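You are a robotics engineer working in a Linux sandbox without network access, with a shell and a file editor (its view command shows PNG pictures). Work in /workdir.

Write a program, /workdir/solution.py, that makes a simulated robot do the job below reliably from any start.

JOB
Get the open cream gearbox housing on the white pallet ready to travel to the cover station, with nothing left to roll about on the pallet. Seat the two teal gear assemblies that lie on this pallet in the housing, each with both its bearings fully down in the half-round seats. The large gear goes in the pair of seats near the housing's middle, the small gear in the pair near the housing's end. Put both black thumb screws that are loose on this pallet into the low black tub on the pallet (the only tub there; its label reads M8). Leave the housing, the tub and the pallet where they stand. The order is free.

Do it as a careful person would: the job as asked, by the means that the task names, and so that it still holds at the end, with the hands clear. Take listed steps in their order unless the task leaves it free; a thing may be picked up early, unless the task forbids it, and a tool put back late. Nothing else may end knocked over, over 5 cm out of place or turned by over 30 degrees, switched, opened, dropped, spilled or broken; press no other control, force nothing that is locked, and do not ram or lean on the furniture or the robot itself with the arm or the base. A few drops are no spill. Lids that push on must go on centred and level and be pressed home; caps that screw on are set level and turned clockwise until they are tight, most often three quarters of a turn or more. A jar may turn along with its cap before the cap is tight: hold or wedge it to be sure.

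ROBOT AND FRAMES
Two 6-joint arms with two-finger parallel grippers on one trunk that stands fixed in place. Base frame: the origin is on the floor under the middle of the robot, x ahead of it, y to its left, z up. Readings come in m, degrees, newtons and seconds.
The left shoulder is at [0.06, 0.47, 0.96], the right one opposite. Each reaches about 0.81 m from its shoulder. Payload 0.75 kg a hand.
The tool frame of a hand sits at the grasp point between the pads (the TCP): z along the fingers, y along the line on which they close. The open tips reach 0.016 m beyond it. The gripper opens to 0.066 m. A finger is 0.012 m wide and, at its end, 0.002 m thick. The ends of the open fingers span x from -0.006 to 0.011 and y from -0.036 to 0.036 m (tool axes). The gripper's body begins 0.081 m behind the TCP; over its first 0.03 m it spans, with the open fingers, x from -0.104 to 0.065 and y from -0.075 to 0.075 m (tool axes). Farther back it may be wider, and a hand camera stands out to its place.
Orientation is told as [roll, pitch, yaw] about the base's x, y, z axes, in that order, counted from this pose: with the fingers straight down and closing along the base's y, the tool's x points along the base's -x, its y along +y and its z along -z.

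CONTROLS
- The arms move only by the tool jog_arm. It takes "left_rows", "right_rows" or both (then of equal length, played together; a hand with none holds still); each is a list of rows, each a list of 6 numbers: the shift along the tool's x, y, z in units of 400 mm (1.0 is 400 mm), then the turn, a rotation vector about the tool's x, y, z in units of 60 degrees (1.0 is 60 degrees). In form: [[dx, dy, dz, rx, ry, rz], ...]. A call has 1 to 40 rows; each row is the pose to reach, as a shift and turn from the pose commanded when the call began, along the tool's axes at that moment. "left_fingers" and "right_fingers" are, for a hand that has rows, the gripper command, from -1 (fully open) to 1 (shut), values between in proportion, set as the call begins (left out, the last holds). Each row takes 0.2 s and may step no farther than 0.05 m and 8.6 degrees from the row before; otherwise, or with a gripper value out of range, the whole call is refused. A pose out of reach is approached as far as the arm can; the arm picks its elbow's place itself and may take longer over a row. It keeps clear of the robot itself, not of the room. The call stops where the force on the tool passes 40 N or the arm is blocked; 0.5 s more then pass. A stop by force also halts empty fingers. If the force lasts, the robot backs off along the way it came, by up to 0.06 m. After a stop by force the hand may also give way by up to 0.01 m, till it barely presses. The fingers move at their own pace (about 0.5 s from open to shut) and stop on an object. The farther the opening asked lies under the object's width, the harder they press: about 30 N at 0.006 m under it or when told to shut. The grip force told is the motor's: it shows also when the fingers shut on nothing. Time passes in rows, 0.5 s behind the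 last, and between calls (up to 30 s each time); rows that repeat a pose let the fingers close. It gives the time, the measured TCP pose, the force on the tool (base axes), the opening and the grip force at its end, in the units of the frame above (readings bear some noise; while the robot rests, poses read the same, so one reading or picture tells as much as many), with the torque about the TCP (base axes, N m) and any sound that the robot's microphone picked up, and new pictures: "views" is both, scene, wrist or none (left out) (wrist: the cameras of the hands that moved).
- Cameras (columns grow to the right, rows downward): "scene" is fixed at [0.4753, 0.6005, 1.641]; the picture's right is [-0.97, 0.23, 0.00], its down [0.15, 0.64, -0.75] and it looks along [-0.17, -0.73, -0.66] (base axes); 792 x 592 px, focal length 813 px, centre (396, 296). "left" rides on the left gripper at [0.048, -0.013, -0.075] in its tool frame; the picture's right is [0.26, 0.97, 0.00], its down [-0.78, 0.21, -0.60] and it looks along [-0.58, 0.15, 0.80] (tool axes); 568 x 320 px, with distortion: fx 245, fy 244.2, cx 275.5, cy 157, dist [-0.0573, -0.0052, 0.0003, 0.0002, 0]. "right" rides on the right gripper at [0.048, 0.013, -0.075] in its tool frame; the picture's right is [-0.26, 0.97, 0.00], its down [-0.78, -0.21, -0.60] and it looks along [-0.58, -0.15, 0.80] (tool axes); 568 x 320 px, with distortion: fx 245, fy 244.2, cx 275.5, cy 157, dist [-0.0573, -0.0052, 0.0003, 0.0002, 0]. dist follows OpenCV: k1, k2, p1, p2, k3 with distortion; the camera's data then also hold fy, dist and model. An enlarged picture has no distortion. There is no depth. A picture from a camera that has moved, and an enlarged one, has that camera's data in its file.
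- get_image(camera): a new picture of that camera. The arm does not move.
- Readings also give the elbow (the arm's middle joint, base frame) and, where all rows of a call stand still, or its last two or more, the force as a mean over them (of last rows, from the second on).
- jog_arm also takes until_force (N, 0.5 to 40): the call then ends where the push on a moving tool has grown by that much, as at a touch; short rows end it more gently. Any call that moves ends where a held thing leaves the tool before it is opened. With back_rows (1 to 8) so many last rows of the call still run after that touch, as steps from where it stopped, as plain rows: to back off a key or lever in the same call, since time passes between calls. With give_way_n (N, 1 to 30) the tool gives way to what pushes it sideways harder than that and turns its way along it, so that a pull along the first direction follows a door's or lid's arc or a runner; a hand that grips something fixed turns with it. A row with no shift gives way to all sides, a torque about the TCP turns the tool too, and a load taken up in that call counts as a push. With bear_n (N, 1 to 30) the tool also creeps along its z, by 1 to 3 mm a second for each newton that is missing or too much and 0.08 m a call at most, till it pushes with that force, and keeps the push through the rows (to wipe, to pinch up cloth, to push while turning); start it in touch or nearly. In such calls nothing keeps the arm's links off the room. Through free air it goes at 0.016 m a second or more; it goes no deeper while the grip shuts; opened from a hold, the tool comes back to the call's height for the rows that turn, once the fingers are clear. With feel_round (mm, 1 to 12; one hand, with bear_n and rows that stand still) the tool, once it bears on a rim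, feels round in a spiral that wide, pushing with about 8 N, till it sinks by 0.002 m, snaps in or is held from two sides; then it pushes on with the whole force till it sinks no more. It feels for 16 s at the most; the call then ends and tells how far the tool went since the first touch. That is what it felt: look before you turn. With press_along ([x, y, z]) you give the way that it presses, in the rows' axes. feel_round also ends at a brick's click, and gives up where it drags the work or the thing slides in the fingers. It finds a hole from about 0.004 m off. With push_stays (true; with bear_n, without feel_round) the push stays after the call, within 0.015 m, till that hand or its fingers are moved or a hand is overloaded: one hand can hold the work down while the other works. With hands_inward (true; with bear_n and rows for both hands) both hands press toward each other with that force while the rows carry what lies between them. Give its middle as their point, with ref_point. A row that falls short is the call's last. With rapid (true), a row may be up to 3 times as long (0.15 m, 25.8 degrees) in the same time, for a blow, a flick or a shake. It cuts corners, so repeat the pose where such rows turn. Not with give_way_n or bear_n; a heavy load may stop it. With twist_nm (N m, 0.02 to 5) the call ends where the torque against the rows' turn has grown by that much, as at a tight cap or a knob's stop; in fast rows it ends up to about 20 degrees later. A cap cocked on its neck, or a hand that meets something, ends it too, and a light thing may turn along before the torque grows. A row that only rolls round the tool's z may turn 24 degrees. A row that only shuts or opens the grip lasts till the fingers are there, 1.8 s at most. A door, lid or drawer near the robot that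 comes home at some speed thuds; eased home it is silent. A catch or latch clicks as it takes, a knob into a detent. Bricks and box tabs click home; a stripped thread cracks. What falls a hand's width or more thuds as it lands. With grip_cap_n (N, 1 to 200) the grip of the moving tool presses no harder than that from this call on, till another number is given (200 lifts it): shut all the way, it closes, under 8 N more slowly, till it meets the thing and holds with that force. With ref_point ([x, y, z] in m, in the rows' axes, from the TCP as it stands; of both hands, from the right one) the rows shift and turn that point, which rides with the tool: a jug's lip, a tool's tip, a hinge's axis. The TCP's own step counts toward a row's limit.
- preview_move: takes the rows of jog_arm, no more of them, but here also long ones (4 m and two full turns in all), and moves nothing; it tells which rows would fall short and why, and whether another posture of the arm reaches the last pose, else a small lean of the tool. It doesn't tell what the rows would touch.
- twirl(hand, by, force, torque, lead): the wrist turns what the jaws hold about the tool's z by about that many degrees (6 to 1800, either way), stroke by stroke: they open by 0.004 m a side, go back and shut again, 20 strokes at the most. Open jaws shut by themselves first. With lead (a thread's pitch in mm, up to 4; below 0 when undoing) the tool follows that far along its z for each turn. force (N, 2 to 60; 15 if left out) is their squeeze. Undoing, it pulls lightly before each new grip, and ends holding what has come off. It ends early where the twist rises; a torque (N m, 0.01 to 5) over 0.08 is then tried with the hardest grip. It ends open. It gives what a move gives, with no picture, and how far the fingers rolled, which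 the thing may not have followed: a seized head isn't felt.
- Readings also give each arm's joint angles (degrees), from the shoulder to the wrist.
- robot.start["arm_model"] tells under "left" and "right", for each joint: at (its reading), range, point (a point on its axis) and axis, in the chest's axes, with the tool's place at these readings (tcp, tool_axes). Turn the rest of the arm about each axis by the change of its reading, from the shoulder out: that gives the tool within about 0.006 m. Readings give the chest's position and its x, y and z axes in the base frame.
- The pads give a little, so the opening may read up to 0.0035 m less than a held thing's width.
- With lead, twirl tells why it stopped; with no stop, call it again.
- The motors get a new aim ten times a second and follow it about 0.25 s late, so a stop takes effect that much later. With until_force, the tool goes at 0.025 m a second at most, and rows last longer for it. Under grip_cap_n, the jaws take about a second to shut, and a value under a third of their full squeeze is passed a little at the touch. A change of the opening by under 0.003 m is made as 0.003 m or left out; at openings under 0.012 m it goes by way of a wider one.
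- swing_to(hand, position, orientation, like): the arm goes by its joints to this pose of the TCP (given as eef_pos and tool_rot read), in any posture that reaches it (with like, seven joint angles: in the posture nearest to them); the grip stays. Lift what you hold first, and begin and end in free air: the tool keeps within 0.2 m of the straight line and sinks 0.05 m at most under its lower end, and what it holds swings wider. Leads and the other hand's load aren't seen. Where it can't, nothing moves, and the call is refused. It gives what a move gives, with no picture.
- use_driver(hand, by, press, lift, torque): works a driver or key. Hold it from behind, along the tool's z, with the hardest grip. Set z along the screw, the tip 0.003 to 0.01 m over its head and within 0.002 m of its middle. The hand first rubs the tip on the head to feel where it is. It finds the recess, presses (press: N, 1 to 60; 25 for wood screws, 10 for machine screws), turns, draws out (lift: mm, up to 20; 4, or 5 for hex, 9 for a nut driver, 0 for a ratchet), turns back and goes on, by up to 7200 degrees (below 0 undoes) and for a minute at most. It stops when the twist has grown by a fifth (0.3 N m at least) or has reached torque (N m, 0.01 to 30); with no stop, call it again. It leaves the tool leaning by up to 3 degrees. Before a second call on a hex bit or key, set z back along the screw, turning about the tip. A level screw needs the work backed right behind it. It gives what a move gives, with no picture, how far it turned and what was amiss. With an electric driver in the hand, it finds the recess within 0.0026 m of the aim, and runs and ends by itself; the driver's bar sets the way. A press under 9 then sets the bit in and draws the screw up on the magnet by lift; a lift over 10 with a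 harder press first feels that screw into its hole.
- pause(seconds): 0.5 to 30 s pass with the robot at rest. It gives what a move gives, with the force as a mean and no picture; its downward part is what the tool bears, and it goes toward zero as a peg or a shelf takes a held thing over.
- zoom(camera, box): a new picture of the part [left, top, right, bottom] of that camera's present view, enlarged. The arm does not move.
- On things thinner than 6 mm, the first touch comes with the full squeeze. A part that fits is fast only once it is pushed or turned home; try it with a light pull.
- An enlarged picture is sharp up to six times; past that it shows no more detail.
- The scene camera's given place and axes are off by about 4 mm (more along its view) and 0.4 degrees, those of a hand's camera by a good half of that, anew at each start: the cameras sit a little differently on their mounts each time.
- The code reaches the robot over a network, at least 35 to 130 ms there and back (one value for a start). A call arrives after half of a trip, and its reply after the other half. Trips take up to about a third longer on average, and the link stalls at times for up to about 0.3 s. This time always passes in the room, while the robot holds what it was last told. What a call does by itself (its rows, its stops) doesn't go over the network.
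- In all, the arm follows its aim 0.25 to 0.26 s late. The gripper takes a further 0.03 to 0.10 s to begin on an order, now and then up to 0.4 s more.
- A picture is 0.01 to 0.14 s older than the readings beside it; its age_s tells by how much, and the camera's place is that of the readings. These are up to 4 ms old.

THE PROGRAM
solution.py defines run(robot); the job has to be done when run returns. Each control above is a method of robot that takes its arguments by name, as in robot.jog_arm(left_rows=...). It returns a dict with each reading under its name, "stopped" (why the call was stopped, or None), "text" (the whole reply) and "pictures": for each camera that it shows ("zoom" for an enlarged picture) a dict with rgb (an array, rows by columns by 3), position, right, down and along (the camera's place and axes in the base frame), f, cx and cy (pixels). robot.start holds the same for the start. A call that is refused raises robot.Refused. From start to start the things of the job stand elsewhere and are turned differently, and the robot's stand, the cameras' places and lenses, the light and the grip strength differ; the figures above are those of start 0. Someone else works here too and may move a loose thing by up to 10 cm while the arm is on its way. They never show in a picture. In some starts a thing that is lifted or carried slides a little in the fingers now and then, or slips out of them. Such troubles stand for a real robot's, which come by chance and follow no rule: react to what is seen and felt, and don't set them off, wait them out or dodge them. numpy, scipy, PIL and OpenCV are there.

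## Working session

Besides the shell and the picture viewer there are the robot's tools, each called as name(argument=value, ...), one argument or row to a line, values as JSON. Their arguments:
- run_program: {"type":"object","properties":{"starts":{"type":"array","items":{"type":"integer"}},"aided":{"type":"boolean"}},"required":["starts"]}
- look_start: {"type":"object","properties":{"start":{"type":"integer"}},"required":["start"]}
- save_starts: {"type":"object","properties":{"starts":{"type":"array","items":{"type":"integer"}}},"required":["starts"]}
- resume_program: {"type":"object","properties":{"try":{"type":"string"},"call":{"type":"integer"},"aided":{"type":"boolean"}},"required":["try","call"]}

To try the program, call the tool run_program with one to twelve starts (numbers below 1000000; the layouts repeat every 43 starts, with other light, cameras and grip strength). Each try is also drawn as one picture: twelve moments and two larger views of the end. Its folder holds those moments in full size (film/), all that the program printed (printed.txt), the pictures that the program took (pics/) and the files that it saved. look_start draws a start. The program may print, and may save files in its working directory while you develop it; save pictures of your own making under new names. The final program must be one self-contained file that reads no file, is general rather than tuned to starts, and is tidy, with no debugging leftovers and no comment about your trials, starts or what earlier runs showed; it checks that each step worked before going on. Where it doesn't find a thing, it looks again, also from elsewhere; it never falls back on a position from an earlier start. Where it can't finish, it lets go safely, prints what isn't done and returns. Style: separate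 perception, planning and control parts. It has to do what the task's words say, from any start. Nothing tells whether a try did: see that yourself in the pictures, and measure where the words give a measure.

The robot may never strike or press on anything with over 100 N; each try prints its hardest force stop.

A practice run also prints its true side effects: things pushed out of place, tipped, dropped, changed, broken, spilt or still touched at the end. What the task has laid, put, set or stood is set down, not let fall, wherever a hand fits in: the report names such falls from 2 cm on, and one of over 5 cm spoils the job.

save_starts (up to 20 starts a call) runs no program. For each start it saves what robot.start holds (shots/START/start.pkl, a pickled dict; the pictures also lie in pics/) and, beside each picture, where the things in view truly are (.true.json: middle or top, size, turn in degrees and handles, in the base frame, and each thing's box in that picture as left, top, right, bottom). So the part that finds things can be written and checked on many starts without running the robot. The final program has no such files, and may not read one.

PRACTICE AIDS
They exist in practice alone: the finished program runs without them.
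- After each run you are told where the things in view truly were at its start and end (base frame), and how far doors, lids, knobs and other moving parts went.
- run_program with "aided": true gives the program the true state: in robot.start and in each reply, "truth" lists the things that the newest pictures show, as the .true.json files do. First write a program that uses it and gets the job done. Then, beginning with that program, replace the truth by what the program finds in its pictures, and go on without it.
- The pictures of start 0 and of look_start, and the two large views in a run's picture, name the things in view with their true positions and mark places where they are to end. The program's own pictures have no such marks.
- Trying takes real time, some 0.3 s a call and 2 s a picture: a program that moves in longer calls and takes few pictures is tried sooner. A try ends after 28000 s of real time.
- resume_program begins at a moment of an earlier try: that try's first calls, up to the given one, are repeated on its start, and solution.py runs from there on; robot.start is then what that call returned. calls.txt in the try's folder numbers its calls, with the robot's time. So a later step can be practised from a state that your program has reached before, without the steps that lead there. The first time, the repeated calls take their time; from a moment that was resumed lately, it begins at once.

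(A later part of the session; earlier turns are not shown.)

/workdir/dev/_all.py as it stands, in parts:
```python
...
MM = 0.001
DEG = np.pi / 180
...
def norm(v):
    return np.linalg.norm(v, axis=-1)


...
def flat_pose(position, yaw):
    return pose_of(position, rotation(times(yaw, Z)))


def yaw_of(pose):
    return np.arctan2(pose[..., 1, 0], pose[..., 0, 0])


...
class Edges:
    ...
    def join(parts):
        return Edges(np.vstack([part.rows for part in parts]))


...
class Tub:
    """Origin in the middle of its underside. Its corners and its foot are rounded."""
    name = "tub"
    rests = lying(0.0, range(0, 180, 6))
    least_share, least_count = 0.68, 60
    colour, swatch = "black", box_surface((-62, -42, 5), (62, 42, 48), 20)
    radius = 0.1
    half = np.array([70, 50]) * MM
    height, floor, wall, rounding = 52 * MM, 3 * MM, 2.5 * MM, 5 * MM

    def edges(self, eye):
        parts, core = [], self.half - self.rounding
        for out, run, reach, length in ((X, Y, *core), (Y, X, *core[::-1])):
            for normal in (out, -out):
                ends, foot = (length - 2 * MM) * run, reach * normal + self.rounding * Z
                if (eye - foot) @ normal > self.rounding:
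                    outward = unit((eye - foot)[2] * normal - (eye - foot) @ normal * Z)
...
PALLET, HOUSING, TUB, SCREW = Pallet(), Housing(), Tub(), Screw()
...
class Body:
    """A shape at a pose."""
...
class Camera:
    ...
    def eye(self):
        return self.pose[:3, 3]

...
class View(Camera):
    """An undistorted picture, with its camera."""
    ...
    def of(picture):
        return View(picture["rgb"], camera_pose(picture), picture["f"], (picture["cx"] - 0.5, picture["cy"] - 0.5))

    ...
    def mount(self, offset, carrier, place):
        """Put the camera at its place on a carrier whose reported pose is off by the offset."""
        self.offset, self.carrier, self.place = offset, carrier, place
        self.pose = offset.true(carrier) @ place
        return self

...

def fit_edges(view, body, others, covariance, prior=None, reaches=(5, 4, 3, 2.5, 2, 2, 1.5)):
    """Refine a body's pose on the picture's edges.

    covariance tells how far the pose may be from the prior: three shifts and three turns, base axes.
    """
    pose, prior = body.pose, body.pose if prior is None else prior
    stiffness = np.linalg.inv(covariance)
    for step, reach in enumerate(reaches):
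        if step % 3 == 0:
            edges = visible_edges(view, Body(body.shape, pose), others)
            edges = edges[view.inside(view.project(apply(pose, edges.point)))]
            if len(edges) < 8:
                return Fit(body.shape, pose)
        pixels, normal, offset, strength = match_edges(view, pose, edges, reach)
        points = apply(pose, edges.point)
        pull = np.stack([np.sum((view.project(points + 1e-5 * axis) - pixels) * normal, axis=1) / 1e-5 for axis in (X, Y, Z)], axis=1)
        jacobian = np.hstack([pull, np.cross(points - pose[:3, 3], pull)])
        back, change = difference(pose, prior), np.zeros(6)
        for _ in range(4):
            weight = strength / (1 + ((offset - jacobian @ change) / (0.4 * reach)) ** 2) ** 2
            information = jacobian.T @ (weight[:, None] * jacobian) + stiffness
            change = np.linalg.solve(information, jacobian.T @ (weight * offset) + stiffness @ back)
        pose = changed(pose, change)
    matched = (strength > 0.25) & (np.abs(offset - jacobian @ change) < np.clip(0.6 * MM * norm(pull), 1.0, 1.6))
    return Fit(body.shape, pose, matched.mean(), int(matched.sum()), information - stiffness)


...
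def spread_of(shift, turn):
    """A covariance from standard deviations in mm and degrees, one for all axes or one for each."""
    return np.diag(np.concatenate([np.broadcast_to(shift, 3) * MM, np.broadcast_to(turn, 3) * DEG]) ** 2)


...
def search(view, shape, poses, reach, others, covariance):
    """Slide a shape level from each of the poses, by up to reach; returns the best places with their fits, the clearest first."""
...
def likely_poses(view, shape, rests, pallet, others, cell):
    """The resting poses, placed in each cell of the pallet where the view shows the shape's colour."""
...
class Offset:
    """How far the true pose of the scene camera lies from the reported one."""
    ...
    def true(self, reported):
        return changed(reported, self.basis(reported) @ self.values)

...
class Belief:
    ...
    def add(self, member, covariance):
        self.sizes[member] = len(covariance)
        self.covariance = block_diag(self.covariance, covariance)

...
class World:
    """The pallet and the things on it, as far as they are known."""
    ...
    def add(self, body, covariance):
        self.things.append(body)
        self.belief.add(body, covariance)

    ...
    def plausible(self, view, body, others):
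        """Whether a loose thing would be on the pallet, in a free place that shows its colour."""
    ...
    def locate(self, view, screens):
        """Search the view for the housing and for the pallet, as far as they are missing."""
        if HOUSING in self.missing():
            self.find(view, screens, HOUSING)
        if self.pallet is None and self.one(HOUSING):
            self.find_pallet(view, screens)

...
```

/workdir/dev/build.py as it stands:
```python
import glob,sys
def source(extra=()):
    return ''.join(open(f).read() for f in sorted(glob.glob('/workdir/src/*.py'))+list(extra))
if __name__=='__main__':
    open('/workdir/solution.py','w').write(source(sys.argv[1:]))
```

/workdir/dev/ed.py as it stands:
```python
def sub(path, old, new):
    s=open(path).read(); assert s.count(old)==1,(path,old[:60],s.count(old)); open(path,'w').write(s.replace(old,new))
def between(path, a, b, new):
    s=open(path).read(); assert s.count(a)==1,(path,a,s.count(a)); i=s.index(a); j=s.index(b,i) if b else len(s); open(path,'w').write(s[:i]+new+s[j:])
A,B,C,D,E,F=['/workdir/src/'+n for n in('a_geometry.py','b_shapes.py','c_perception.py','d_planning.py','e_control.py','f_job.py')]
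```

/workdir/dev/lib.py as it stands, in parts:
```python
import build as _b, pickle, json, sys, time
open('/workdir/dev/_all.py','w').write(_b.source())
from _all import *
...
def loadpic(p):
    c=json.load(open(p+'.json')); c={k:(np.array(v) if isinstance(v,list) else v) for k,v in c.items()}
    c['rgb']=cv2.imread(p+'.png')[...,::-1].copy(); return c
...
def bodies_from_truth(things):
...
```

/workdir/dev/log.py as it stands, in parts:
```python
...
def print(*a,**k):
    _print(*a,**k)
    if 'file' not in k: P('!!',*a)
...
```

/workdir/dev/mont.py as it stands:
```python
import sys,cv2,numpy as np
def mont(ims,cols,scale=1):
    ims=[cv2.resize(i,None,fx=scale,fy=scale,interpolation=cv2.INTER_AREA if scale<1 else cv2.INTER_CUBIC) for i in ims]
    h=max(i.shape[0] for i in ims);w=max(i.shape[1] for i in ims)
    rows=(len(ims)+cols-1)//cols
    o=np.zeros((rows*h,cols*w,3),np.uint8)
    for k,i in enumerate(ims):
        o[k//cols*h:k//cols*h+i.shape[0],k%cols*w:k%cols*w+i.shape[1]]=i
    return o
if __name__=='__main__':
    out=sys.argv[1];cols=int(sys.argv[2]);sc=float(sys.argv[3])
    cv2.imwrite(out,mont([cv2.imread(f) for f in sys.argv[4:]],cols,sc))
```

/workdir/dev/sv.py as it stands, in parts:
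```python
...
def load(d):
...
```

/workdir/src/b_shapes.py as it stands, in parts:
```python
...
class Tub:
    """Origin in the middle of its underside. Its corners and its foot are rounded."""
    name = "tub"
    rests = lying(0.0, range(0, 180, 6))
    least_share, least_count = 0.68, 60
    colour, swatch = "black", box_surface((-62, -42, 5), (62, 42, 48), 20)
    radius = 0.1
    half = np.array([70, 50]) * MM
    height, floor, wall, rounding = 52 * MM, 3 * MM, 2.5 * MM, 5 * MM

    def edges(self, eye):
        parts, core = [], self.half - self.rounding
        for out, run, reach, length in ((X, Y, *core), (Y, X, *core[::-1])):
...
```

```bash
cd /workdir && cat > /tmp/e.py <<'EOF'
import sys; sys.path.insert(0,'/workdir/dev')
from ed import *
sub(B,'half = np.array([70, 50]) * MM\n    height, floor, wall, rounding = 52 * MM, 3 * MM, 2.5 * MM, 5 * MM','half = np.array([69.5, 49.5]) * MM\n    height, floor, wall, rounding = 52 * MM, 3 * MM, 2 * MM, 4.5 * MM')
sub(C,'''    for step, reach in enumerate(reaches):
        if step % 3 == 0:''','''    blur = 1.5 if body.shape is TUB else 1.0  # its rounded edges run into shadow
    for step, reach in enumerate(blur * np.array([5, 4, 3, 2.5, 2, 2, 1.5])):
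        if step % 3 == 0:''')
sub(C,'def fit_edges(view, body, others, covariance, prior=None, reaches=(5, 4, 3, 2.5, 2, 2, 1.5)):','def fit_edges(view, body, others, covariance, prior=None):')
sub(C,'(np.abs(offset - jacobian @ change) < np.clip(0.6 * MM * norm(pull), 1.0, 1.6))','(np.abs(offset - jacobian @ change) < blur * np.clip(0.6 * MM * norm(pull), 1.0, 1.6))')
EOF
python /tmp/e.py; grep -n "reaches" src/*.py; cat > dev/u5.py <<'EOF'
from lib import *
import glob
def run(v,tp,tag):
    so=Offset(); v.mount(so,v.pose,np.eye(4)); W=World(); W.belief.add(so,so.PRIOR); W.locate(v,[])
    if W.pallet is None: print(tag,'no pallet'); return
    poses=likely_poses(v,TUB,TUB.rests,W.pallet,W.things,.06)
    R=search(v,TUB,poses,.036,W.things,W.RESTING+spread_of(4,.6))
    out=[]
    for b,f in R:
        e=norm((f.pose[:3,3]-tp[:3,3])[:2])*1000; ok=W.plausible(v,Body(TUB,f.pose),W.things); good=e<14 and abs(np.sin(yaw_of(f.pose)-yaw_of(tp)))<.05
        if good or (ok and f.share>.5): out.append('%s%s %.2f/%d'%('T' if good else 'F','' if ok else '?',f.share,f.count))
    print(tag,' | '.join(out[:5]),flush=True)
if sys.argv[1]=='a':
    for rgb,pose,f,c,tp,O in pickle.load(open('/tmp/tubs.pkl','rb')): run(View(rgb,pose,f,c),tp,'zoom')
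    run(View.of(loadpic('/workdir/runs/015_start2/pics/006_zoom')),flat_pose([.677,-.064,.92],100*DEG),'2')
else:
    for k in range(32):
        s=pickle.load(open('/workdir/shots/%d/start.pkl'%k,'rb')); t=json.load(open(glob.glob('/workdir/shots/%d/pics/*scene.true.json'%k)[0]))
        B=bodies_from_truth(t if isinstance(t,list) else t['things'])
        if 'tub' in B: run(View.of(s['pictures']['scene']),B['tub'].pose,k)
        else: print(k,'no tub in view')
EOF
cd dev && python u5.py a & cd /workdir/dev; sleep 1; python u5.py b > /tmp/b.txt; wait; cat /tmp/b.txt
```

```text
src/d_planning.py:213:    A swivelled hand reaches farther; the gear then turns on the spot as the fingers shut.
zoom T 0.89/181
zoom T 0.89/178 | F 0.53/95 | T 0.50/100
zoom no pallet
zoom T 0.95/191 | T 0.95/191 | T 0.71/144 | F 0.54/106
zoom T 0.95/178 | F 0.54/101
zoom T 0.75/154 | T 0.73/149 | F 0.52/107 | F 0.51/105
zoom T 0.91/145 | T 0.91/145 | F 0.57/112 | T 0.56/94
zoom T 0.79/162 | T 0.79/162 | T 0.79/162 | T 0.79/162
2 T 0.84/168 | T 0.40/80
0 T 0.97/196 | T 0.96/195 | F 0.56/115
1 T 0.91/187 | F 0.59/122
2 T 0.95/190 | T 0.95/190 | T 0.94/189 | T 0.94/189 | T 0.94/189
3 no pallet
4 T 1.00/209 | T 1.00/209
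5 T 0.99/204 | T 0.99/204
6 no pallet
7 T 0.94/191 | T 0.94/191 | T 0.94/191 | F 0.70/150 | F 0.70/149
8 T 0.94/182
9 T 0.91/188 | T 0.91/187 | F 0.54/111 | F 0.50/104
10 T 0.95/192 | T 0.95/192
11 T 0.99/197 | F 0.53/102
12 no pallet
13 T 1.00/205 | T 1.00/205 | T 0.87/180 | T 0.87/180 | F 0.59/122
14 T 0.92/211 | F 0.73/168 | F 0.64/123
15 T 0.98/198 | T 0.98/198 | T 0.98/197 | F 0.70/140 | F 0.56/103
16 T 0.92/192
17 T 0.96/179 | T 0.96/179
18 T 0.90/189 | T 0.90/188 | F 0.50/105
19 T 0.99/207 | F 0.68/133 | F 0.56/118
20 T 0.98/197 | F 0.59/120 | F 0.58/117
21 T 0.88/194 | T 0.63/140 | F 0.50/88
22 T 0.95/174 | T 0.95/174
23 F 0.82/167 | F 0.82/167 | F 0.54/110
24 T 0.99/203 | T 0.98/202 | T 0.69/142 | F 0.57/118 | F 0.52/107
25 T 0.99/170
26 T 0.91/189 | T 0.90/188
27 T 0.99/202 | F 0.61/125 | F 0.54/111 | F 0.51/110
28 T 1.00/207 | F 0.51/106
29 T 0.96/195 | T 0.96/194 | T 0.96/194 | F 0.59/118 | F 0.58/116
30 T 0.99/202 | T 0.99/202 | T 0.99/202 | T 0.99/202 | T 0.99/202
31 T 0.95/192 | T 0.94/191 | F 0.60/121 | F 0.59/119
```

```bash
cd /workdir && sed -i 's/least_share, least_count = 0.68, 60/least_share, least_count = 0.7, 70/' src/b_shapes.py && grep -n "^==\|^!!" runs/015_start2/log.txt | cut -c1-150 | tr '\n' ';'; echo; sed -n 268,345p runs/015_start2/log.txt | cut -c1-210
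```

```text
41:== take small gear left t94;55:== put small gear left t111;59:== set_down small gear left t114;106:== take small gear right t222;120:== put small gear right t244;124:== set_down small gear right t248;174:== take large gear left t363;185:!! Setback: the fingers did not shut squarely on the large gear.;204:== take thumb screw right t438;219:== put thumb screw right t462;242:== take thumb screw right t516;255:== put thumb screw right t534;299:== take large gear left t657;331:!! Setback: the left hand was stopped on its way.;332:== put_back large gear left t694;333:== set_down large gear left t694;334:!! Setback: there is no room to set the large gear down.;352:== take large gear left t728;366:== put large gear left t748;384:!! Setback: the left hand was stopped on its way.;385:== put_back large gear left t758;386:== set_down large gear left t758;454:== take large gear left t837;468:!! Setback: the fingers did not shut squarely on the large gear.;502:== take large gear left t958;530:!! Setback: the left hand was stopped on its way.;531:== put_back large gear left t986;532:== set_down large gear left t986;593:== take large gear left t1136;624:!! Setback: the left hand was stopped on its way.;625:== put_back large gear left t1167;626:== set_down large gear left t1167;644:!! Setback: the left hand was stopped on its way.;676:== take large gear left t1278;703:!! Setback: the left hand was stopped on its way.;704:== put_back large gear left t1306;705:== set_down large gear left t1306;723:!! Setback: the left hand was stopped on its way.;756:== take large gear left t1420;779:== put large gear left t1446;797:!! Setback: the left hand was stopped on its way.;798:== put_back large gear left t1456;799:== set_down large gear left t1456;836:!! Setback: the left hand was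 stopped on its way.;873:== take large gear left t1577;889:== put large gear left t1601;907:!! Setback: the left hand was stopped on its way.;908:== put_back large gear left t1612;909:== set_down large gear left t1612;944:!! Setback: the left hand was stopped on its way.;980:== take large gear left t1741;995:== put large gear left t1764;1013:== set_down large gear left t1778;1064:!! Both gears are seated, and both screws are in the tub.;
  mv 35 miss [ 3.1 -6.3 -5.8] 0.9deg |F| 9 sp188 gap 28.2
find tub  False 0.66/42 0.60/55 0.59/43  2.1s
find thumb screw  False 0.00/0 0.00/0 0.00/0  0.6s
find thumb screw fallen False 0.62/37 0.62/30 0.59/30  3.0s
scene 76 t565 housi 0.96/436 [-0.  -0.2  0.1] | small 0.70/191 [-0.  -0.  -0.1] | large 0.65/214 [ 0.2  0.6 -0. ] | -tub 0.53/51 [-2.1  0.3 -0.4] missing ['tub']
look 77 t565   off [-3.2  0.7 -0.3  1.   1.9  0.5]  0.0s
look 78 t565   off [-5.8 -0.9  0.5 -0.2  2.4 -2.6]  0.0s
  mv 22 miss [ 2.4  0.3 -0.9] 1.2deg |F|28 sp43 gap 66.0
look 79 t578 housi 0.87/95 [ 1.3 -1.2  0.3] | -small 0.49/40 [ 0.4  0.  -0.2] | -tub 0.69/37 [ 0.3 -1.1 -0.3]  off [-3.  -4.4 -0.3 -2.2  0.8 -2.5]  0.3s
find tub  False 0.80/47 0.69/37 0.64/37  2.0s
  mv 22 miss [ 2.7 -6.7 -8.5] 0.9deg |F|10 sp189 gap 66.0
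  mv 22 miss [-2.9 -1.4  1.2] 0.3deg |F|20 sp88 gap 66.0
look 80 t592 housi 0.96/256 [-0.4  0.9  0.2] | small 0.88/28 [ 0.5 -0.1  0.2] | large 0.70/93 [ 0.  -0.6 -0.3]  off [ 0.9 -0.7 -1.1  2.  -0.8  0.3]  0.3s
find tub  False 0.56/25 0.52/33 0.50/33  1.2s
  mv 22 miss [ 1.9 -1.7  1.1] 1.2deg |F| 9 sp185 gap 66.0
  mv 23 miss [ 2.8  0.6 -0.4] 0.7deg |F|26 sp41 gap 66.0
look 81 t607 housi 0.98/322 [ 0.2 -0.3 -0.3] | small 0.79/97 [-0.3  0.3 -0.2] | large 1.00/30 [-0.  -0.1 -0.2]  off [-3.1 -4.8 -0.1 -2.1  0.4 -2.4]  0.3s
find tub  False 0.62/10 0.50/6 0.00/0  1.5s
  mv 23 miss [ 3.8 -2.  -3.5] 0.7deg |F|11 sp187 gap 66.0
  mv 23 miss [-1.8 -0.8  0.3] 0.2deg |F|20 sp43 gap 66.0
look 82 t624 housi 0.94/259 [ 0.3 -0.2 -0.6]  off [-0.7 -2.1 -1.2  2.  -0.5  0.4]  0.1s
find tub  False 0.00/0 0.00/0 0.11/1  1.6s
  mv 23 miss [ 1.7 -3.1  1.1] 1.1deg |F| 9 sp186 gap 66.0
  mv 21 miss [ 1.6 -1.3 -2.8] 0.6deg |F|27 sp45 gap 66.0
look 83 t641 housi 0.97/226 [-0.1  0.   0.5] | small 0.75/180 [-0.2  0.1 -0.3]  off [-4.  -4.  -0.  -2.1  0.9 -2.4]  0.2s
find tub  False 0.81/57 0.77/54 0.73/51  1.5s
  mv 21 miss [ 0.8 -3.2 -7.7] 1.2deg |F|11 sp191 gap 66.0
  mv 21 miss [-2.2 -1.1  2.4] 0.2deg |F|24 sp43 gap 66.0
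look 84 t657 housi 0.93/189 [ 0.2 -0.   0.3] | large 0.73/160 [ 0.  -0.5 -0.2]  off [-0.8 -2.1 -0.9  2.2 -0.1  0.5]  0.2s
find tub  False 0.58/21 0.00/0 0.00/0  1.3s
  bearings small [-1.8 -0.1 -0.1 -1.8  0.2 -0. ] True
== take large gear left t657
  mv 45 miss [-2.   1.5 -0.6] 0.3deg |F| 7 sp67 gap 66.0
look 85 t669 housi 0.96/161 [0.5 0.1 1. ] | small 0.78/90 [-0.8  0.   0.1] | large 0.67/203 [-0.6 -1.   0.1] | tub 0.72/71 [-0.7 -0.2 -0.3]  off [ -7.9 -10.8  -6.5   1.5   0.1  -1.9]  0.5s
  mv  7 miss [-0.8 -1.  -0.5] 0.2deg |F|25 sp44 gap 66.0
look 86 t672 housi 0.92/89 [ 0.5  0.2 -0.1] | small 0.81/29 [-0.4  0.  -0. ] | large 0.56/145 [-0.3 -0.4 -0.1] | tub 0.71/76 [-0.4 -0.5  0.2]  off [ -8.3 -10.6  -6.5   1.6   0.   -1.8]  0.4s
  mv  4 miss [-1.1 -0.6  1.8] 0.4deg |F|28 sp27 gap 66.0
  mv  2 miss [-2.2 -2.   4.9] 0.6deg |F|27 sp22 gap 66.0
  mv  1 miss [-0.8 -3.5  3.4] 0.5deg |F|25 sp21 gap 66.0
  mv  1 miss [-1.4 -4.6  4.6] 0.7deg |F|12 sp21 gap 66.0
  settled [-1.4 -4.6  4.6] (2, 2, 2.5)
look 87 t676 large 0.66/148 [ 0.5  0.  -0.5] | tub 0.67/82 [-0.6 -0.1  0.1]  off [ -8.1 -10.1  -6.6   1.7   0.1  -1.6]  0.2s
  mv  1 miss [-2.7 -3.9  2.7] 1.2deg |F|11 sp21 gap 66.0
  mv  1 miss [ 5.8  9.2 -3.6] 1.9deg |F|11 sp21 gap 66.0
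  settled [ 5.6  9.3 -2.2] (2.5, 2.5, 3)
look 88 t680 **large 0.81/104 [15.  -2.5  1.7] | tub 0.64/68 [-0.3  0.2  0.1]  off [ -7.5 -10.   -6.6   1.8   0.1  -1.5] err [ 0.3 -0.8  1.4] 1.0s
  mv  4 miss [  2.9   2.  -20.8] 2.5deg |F|33 sp18 gap 23.7
  STOP stopped in row 3 (left hand): the force on the tool passed its limit at 40 N (the readings are from after the  spare 19
  mv  3 miss [  3.2   4.8 -24.3] 2.4deg |F| 2 sp19 gap 23.7
  STOP stopped in row 3 (left hand): the force on the tool passed its limit at 40 N (the readings are from after the  spare 21
  mv  4 miss [  1.9   4.7 -28.3] 2.3deg |F|17 sp21 gap 23.7
  STOP stopped in row 5 (left hand): the force on the tool passed its limit at 40 N (the readings are from after the  spare 20
  mv  4 miss [  3.9   5.  -21.2] 2.0deg |F|18 sp20 gap 23.7
  STOP stopped in row 4 (left hand): the force on the tool passed its limit at 40 N (the readings are from after the  spare 20
  mv  4 miss [  3.9   5.4 -22.9] 2.3deg |F|18 sp20 gap 23.7
  STOP stopped in row 6 (left hand): the force on the tool passed its limit at 40 N (the readings are from after the  spare 18
  mv  4 miss [ 4.4  2.3 -9. ] 0.9deg |F|29 sp18 gap 23.7
  STOP stopped in row 3 (left hand): the force on the tool passed its limit at 40 N (the readings are from after the  spare 20
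  mv  2 miss [  4.1   3.  -18.6] 1.3deg |F|25 sp20 gap 23.7
  STOP stopped in row 3 (left hand): the force on the tool passed its limit at 40 N (the readings are from after the  spare 21
  mv  3 miss [  2.5   3.8 -27.5] 2.0deg |F| 5 sp21 gap 23.7
  STOP stopped in row 4 (left hand): the force on the tool passed its limit at 40 N (the readings are from after the  spare 21
  mv  4 miss [  3.4   4.  -23.6] 1.6deg |F|17 sp21 gap 23.7
!! Setback: the left hand was stopped on its way.
== put_back large gear left t694
== set_down large gear left t694
!! Setback: there is no room to set the large gear down.
  mv  2 miss [ 1.4 -1.5  7.1] 0.6deg |F| 5 sp21 gap 23.7
  mv  1 miss [ 0.4 -0.2  0.6] 0.4deg |F|24 sp20 gap 23.7
  mv  2 miss [ 4.2 -2.  15.6] 2.7deg |F|24 sp15 gap 37.5
  mv  2 miss [ -2.4   0.6 -16.4] 1.5deg |F|22 sp20 gap 37.5
  mv  3 miss [0.2 0.6 7.7] 0.2deg |F|11 sp15 gap 37.5
  mv 35 miss [-11.4   0.8   1.8] 2.3deg |F| 4 sp191 gap 37.5
find tub  False 0.62/45 0.51/52 0.50/51  2.0s
find large gear  True 0.74/272 0.69/251 0.23/61 [672.1  94.1 966. ] 1.3s
find thumb screw  False 0.00/0 0.50/39 0.00/0  0.5s
find thumb screw fallen False 0.65/46 0.71/30 0.65/40  3.0s
scene 89 t708 housi 0.96/442 [-0.2  1.8  0.1] | small 0.74/200 [ 0.1  0.5 -0.1] | -tub 0.55/56 [-1.4  0.6 -0.3] missing ['tub']
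```

```bash
cd /workdir && sed -n 174,192p runs/015_start2/log.txt | cut -c1-210; sed -n 454,470p runs/015_start2/log.txt | cut -c1-210;  sed -n 980,1064p runs/015_start2/log.txt | cut -c1-170 | grep -v STOP | head -60
```

```text
== take large gear left t363
  mv 33 miss [ 1.5 -1.1 -1.1] 0.4deg |F| 7 sp49 gap 65.7
look 49 t373 housi 0.95/197 [1.5 0.6 1. ] | large 0.68/221 [-0.4 -1.7  0.4] | small 0.75/88 [-0.6  0.  -0.1]  off [ -7.5 -10.1  -7.8   1.7   0.5  -1.8]  0.4s
  mv  7 miss [-1.1 -1.   1.8] 0.1deg |F|16 sp34 gap 65.7
look 50 t376 housi 0.97/151 [0.4 0.7 0.4] | large 0.68/185 [-0.1 -0.1 -0. ] | small 0.73/60 [-0.7  0.2 -0.1]  off [ -8.2 -10.5  -8.    1.7   0.3  -1.6]  0.4s
  mv  4 miss [-0.7  0.1  0.5] 0.1deg |F|29 sp22 gap 65.7
  mv  1 miss [-0.3 -0.9 -2.2] 0.4deg |F| 8 sp18 gap 65.7
  settled [-0.3 -0.9 -2.2] (2, 2, 2.5)
look 51 t379 housi 0.95/38 [ 0.2  0.  -0.7] | -large 0.29/74 [-0.2 -7.1  1.9]  off [ -8.6 -10.3  -7.9   1.8   0.3  -1.5]  0.3s
  settled [ 0.8 -0.3 -1.9] (2.5, 2.5, 3)
  mv  2 miss [-2.  -0.5 -3.7] 0.6deg |F|16 sp16 gap 66.0
!! Setback: the fingers did not shut squarely on the large gear.
  mv  6 miss [-0.8 -1.3  3.6] 0.4deg |F|32 sp18 gap 66.0
  mv 33 miss [ 0.2 -2.4 -3. ] 1.1deg |F| 5 sp188 gap 66.0
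find tub  False 0.64/65 0.61/62 0.59/60  2.3s
find large gear  True 0.70/232 0.61/203 0.25/66 [670.   52.1 966. ] 1.5s
scene 52 t393 housi 0.95/440 [-0.3  0.1  0.1] | thumb 0.90/75 [ 0.   0.1 -0.1] | thumb 0.75/65 [ 0.2 -0.2 -0. ] | small 0.71/193 [ 0.1 -0.  -0.1] missing ['tub']
look 53 t393   off [-3.5  0.4 -0.   1.   1.9  0.5]  0.0s
look 54 t393   off [-6.5  0.7  0.1 -0.1  2.2 -2.4]  0.0s
== take large gear left t837
  mv 34 miss [-4.6 -6.5 -3.3] 0.5deg |F| 6 sp82 gap 66.0
look 111 t845 housi 0.96/176 [0.1 0.7 0.5] | small 0.67/51 [-0.3 -0.1 -0. ] | tub 0.75/61 [ 0.2 -0.5  0.4] | large 0.78/230 [-0.  -1.3  0.6]  off [ -8.2 -10.7  -6.1   1.5   0.   -1.8]  0.4s
  mv  7 miss [-5.1 -7.8 -4.1] 1.1deg |F|23 sp60 gap 66.0
look 112 t848 housi 0.99/73 [-0.1  0.3 -0. ] | tub 0.75/59 [-0.1 -0.5  0.5] | large 0.72/194 [-0.1 -0.1  0.2]  off [ -8.3 -10.8  -6.4   1.6   0.   -1.7]  0.3s
  mv  3 miss [-4.8 -7.7 -6.1] 0.9deg |F|24 sp45 gap 66.0
  mv  2 miss [ 2.4  2.3 -2.2] 0.2deg |F|26 sp40 gap 66.0
  mv  1 miss [-0.3 -2.2 -0.1] 0.2deg |F|11 sp40 gap 66.0
  mv  1 miss [ 0.2  1.  -0.3] 0.2deg |F| 5 sp40 gap 66.0
  settled [ 0.8  0.8 -1.2] (2, 2, 2.5)
look 113 t852 tub 0.65/59 [-0.3 -0.3  0.5] | -large 0.27/63 [ 1.2 -2.5  0.4]  off [ -8.2 -10.9  -6.7   1.7   0.   -1.6]  0.3s
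  settled [ 1.8  1.7 -0.8] (2.5, 2.5, 3)
  mv  2 miss [-0.6  0.7  7.6] 0.8deg |F| 8 sp37 gap 65.7
  mv  1 miss [-0.9 -0.7  0.7] 0.4deg |F|11 sp36 gap 65.7
!! Setback: the fingers did not shut squarely on the large gear.
  mv  6 miss [-3.5 -2.   3.8] 0.3deg |F| 7 sp29 gap 65.7
  mv 35 miss [-1.   2.2 -3.1] 1.8deg |F| 6 sp185 gap 65.7
== take large gear left t1741
  mv 45 miss [ 0.8  0.5 -6.1] 0.6deg |F| 8 sp76 gap 51.6
look 199 t1753 housi 0.91/102 [0.2 0.8 0.3] | -tub 0.08/6 [-0.5 -1.6  0.5] | large 0.78/271 [ 0.7 -1.3 -0.2]  off [-5.8 -9.3 -5.4  1.8  0.2 -1.4]  0.3s
  mv  7 miss [-5.3 -3.9 -4.6] 1.0deg |F|23 sp57 gap 51.6
look 200 t1756 -tub 0.06/4 [-4.7 -1.4  0.7] | large 0.73/212 [-0.2  0.6  0.6]  off [-6.  -9.2 -5.9  1.8  0.2 -1.3]  0.2s
  mv  4 miss [-5.7 -5.9 -8.1] 1.0deg |F|23 sp46 gap 51.6
  mv  2 miss [ 1.   1.9 -2.5] 0.5deg |F|27 sp40 gap 51.6
  settled [ 1.   1.9 -2.5] (2, 2, 2.5)
look 201 t1759 -tub 0.12/6 [ 0.1 -1.5  0.5] | large 0.72/162 [-0.3 -0.3  0.2]  off [-6.1 -9.4 -6.1  1.8  0.2 -1.3]  0.2s
  mv  1 miss [-1.3 -1.5  0.5] 0.3deg |F|25 sp40 gap 51.6
  settled [-0.5 -1.8 -0.4] (2.5, 2.5, 3)
look 202 t1761 *large 0.68/161 [-1.5 -1.4 -0.3] | -tub 0.11/7 [-0.2 -1.7  0.6]  off [-6.2 -9.4 -6.2  1.8  0.2 -1.3] err [ 0.1 -1.9  0.6] 0.2s
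  mv  4 miss [-2.4  0.2 -5.2] 1.0deg |F| 7 sp31 gap 23.7
  mv  1 miss [-0.2  1.6  0.7] 0.4deg |F| 6 sp30 gap 23.7
look 203 t1764 *large 0.69/154 [ 0.1 -0.  -0.2] | -tub 0.19/24 [-8.9 -2.5  1.3]  off [-6.  -8.8 -6.4  1.8  0.2 -1.1] err [-0.4 -1.  -0.2] 0.2s
== put large gear left t1764
  rest 0.9 [-56.3   1.6   0.  137. ] [489.5 -29.4 998. ] sp44 [187.3 113.4  -5.3 167.5 169.6  -4.3]
  mv 15 miss [165.   92.7 -78.1] 40.1deg |F|10 sp32 gap 23.7
  mv 15 miss [162.1  94.3 -79.4] 40.5deg |F| 9 sp32 gap 23.7
  mv 15 miss [157.2  96.  -81.1] 40.7deg |F| 6 sp32 gap 23.7
  mv 15 miss [154.9  95.8 -82.4] 40.4deg |F| 8 sp34 gap 23.7
  mv 15 miss [155.5  98.9 -69.3] 40.5deg |F| 3 sp32 gap 23.7
  mv 15 miss [157.7  96.8 -53.1] 40.3deg |F| 7 sp32 gap 23.7
  mv 14 miss [153.   99.1 -46.9] 40.1deg |F| 0 sp32 gap 23.7
  mv 14 miss [ 6.1  2.4 14.3] 2.5deg |F|34 sp34 gap 23.7
look 204 t1778 *large 0.72/156 [-0.   0.5 -3.3] | housi 0.82/115 [0.6 1.3 1. ] | small 0.78/98 [-0.5 -0.7 -1. ] | -tub 0.42/36 [6.2 2.2 0.4]  off [-6.4 -6.  -8.1  2.1  0.
== set_down large gear left t1778
  rest 0.8 [-52.8   0.2   0.  137.6] [489.6 -29.4 998. ] sp39 [17.  52.9 80.7 17.  53.4 82.5]
  mv 10 miss [3.9 2.3 1.3] 0.8deg |F|27 sp29 gap 23.7
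look 205 t1781 *large 0.81/167 [ 0.  -0.  -0.1] | housi 0.91/123 [-0.1 -0.5 -0.1] | small 0.72/108 [-0.2 -0.1 -0.4] | -tub 0.35/13 [ 0.9 -0.3  0. ]  off [-6.4 -5.  -7.4  
  rest 0.8 [-55.4   0.4   0.  137.5] [489.6 -29.4 998. ] sp45 [ 1.   5.5 41.1  1.   6.4 42.5]
  mv  2 miss [8.5 4.1 1.9] 1.0deg |F| 5 sp32 gap 23.7
  mv  2 miss [ 2.6  2.4 -4.1] 0.7deg |F|17 sp32 gap 23.7
  mv  1 miss [0.2 0.1 0.8] 0.0deg |F|20 sp32 gap 23.7
  settled [ 0.3 -0.2 -0.1] (0.8, 2, 3)
  mv 21 miss [-1.5  2.6 13.4] 1.3deg |F|28 sp43 gap 23.7
look 206 t1790 *large 0.79/168 [-0.1 -0.1 -0.6] | housi 0.95/126 [ 0.1 -0.4  0.1] | small 0.74/142 [ 0.  -0.3 -0.3]  off [-7.2 -5.7 -7.1  2.  -0.  -1.5] err [-0.8 -1.6 -0
  bearings large [-0.8  2.9 22.7 -0.8  3.  24.2] False
  mv  3 miss [ 0.3  0.5 -0.4] 0.5deg |F|19 sp37 gap 23.7
look 207 t1791 *large 0.75/163 [-0.1  0.1  0.6] | housi 0.99/109 [-0.1  0.2  0.1] | small 0.59/78 [-0.1  0.1 -0.3] | -tub 0.31/15 [ 1.8  1.8 -0.1]  off [-6.8 -5.6 -7.2  2
  rest 0.8 [-54.4   0.3   0.  137.5] [489.7 -29.7 998. ] sp42 [ 0.3  3.5 39.5  0.2  3.7 42. ]
  mv  9 miss [4.  2.8 6. ] 1.3deg |F|30 sp35 gap 23.7
look 208 t1795 *large 0.75/159 [ 0.1  0.1 -0.8] | housi 0.79/133 [0.2 0.5 0.9] | small 0.75/123 [-0.2  0.3 -0.6] | -tub 0.39/36 [5.9 2.2 0.1]  off [-5.8 -5.9 -7.6  2.1  0
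  mv 10 miss [ 2.2  0.5 -2.5] 0.6deg |F|31 sp29 gap 23.7
look 209 t1798 *large 0.80/142 [ 0.3  2.  -1.1] | housi 0.85/126 [-0.1 -0.7  0.2] | small 0.67/109 [ 0.   0.1 -0.3] | -tub 0.35/13 [ 0.8 -0.  -0. ]  off [-6.4 -5.3 -7.4  
  rest 0.7 [-55.9   0.1   0.  137.9] [489.7 -29.7 998. ] sp45 [ 3.   3.2 36.   3.   3.8 36.3]
  mv  1 miss [-0.9  0.3  3.5] 0.9deg |F|33 sp36 gap 23.7
  mv  1 miss [1.4 2.1 0.3] 0.3deg |F| 9 sp36 gap 23.7
  mv  1 miss [-0.6 -0.8  3.1] 0.2deg |F|12 sp36 gap 23.7
  mv  1 miss [ 8.5  2.9 -5.5] 0.8deg |F|30 sp31 gap 23.7
  mv  2 miss [-1.8 -0.2  3.4] 0.6deg |F|33 sp35 gap 23.7
  settled [-1.8 -0.2  3.4] (0.8, 2, 3)
  mv 25 miss [ 0.9 -0.7  5. ] 0.3deg |F|21 sp40 gap 23.7
look 210 t1809 *large 0.79/149 [-0.1 -1.3 -1.8] | housi 0.90/106 [ 1.1 -0.3  0.1] | small 0.74/151 [ 1.1  0.1 -0.4]  off [-7.4 -5.7 -7.1  2.   0.  -1.4] err [-0.5 -1.2 -1
  bearings large [ 0.5 -2.2 13.4  0.5 -1.1 13.9] True
  mv  2 miss [ 1.2 -0.6  5.1] 0.7deg |F|10 sp43 gap 23.7
  mv  1 miss [-0.1 -0.4 -1.3] 0.5deg |F| 5 sp43 gap 23.7
  settled [-0.2 -0.3 -0.4] (2, 2, 2.5)
look 211 t1812 *large 0.84/152 [0.2 1.4 1.5] | housi 0.86/97 [-0.   0.2  0.3] | small 0.84/161 [ 0.3  1.1 -0.1]  off [-7.4 -5.7 -7.   1.9  0.  -1.4] err [0.  0.7 0.4] 0.5
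  bearings large [ 1.  -0.1  1.1  1.   0.5  1.8] True
```

```bash
cd /workdir && python dev/mont.py /tmp/m.png 3 0.7 runs/015_start2/v{49,50,51,111,112,113}.jpg; grep -n "" runs/015_start2/calls.txt | awk -F'[: ]+' '{print}' | grep -E " 3(7[0-9]|8[0-5])\.[0-9]" | cut -c1-250
```

```text
150:150 370.6 s jog_arm
151:151 373.2 s jog_arm
152:152 373.3 s zoom
153:153 375.9 s jog_arm
154:154 376.0 s zoom
155:155 378.0 s jog_arm
156:156 379.1 s jog_arm
157:157 379.2 s zoom
158:158 380.8 s jog_arm
159:159 381.9 s jog_arm
160:160 382.9 s jog_arm
161:161 384.9 s jog_arm
```

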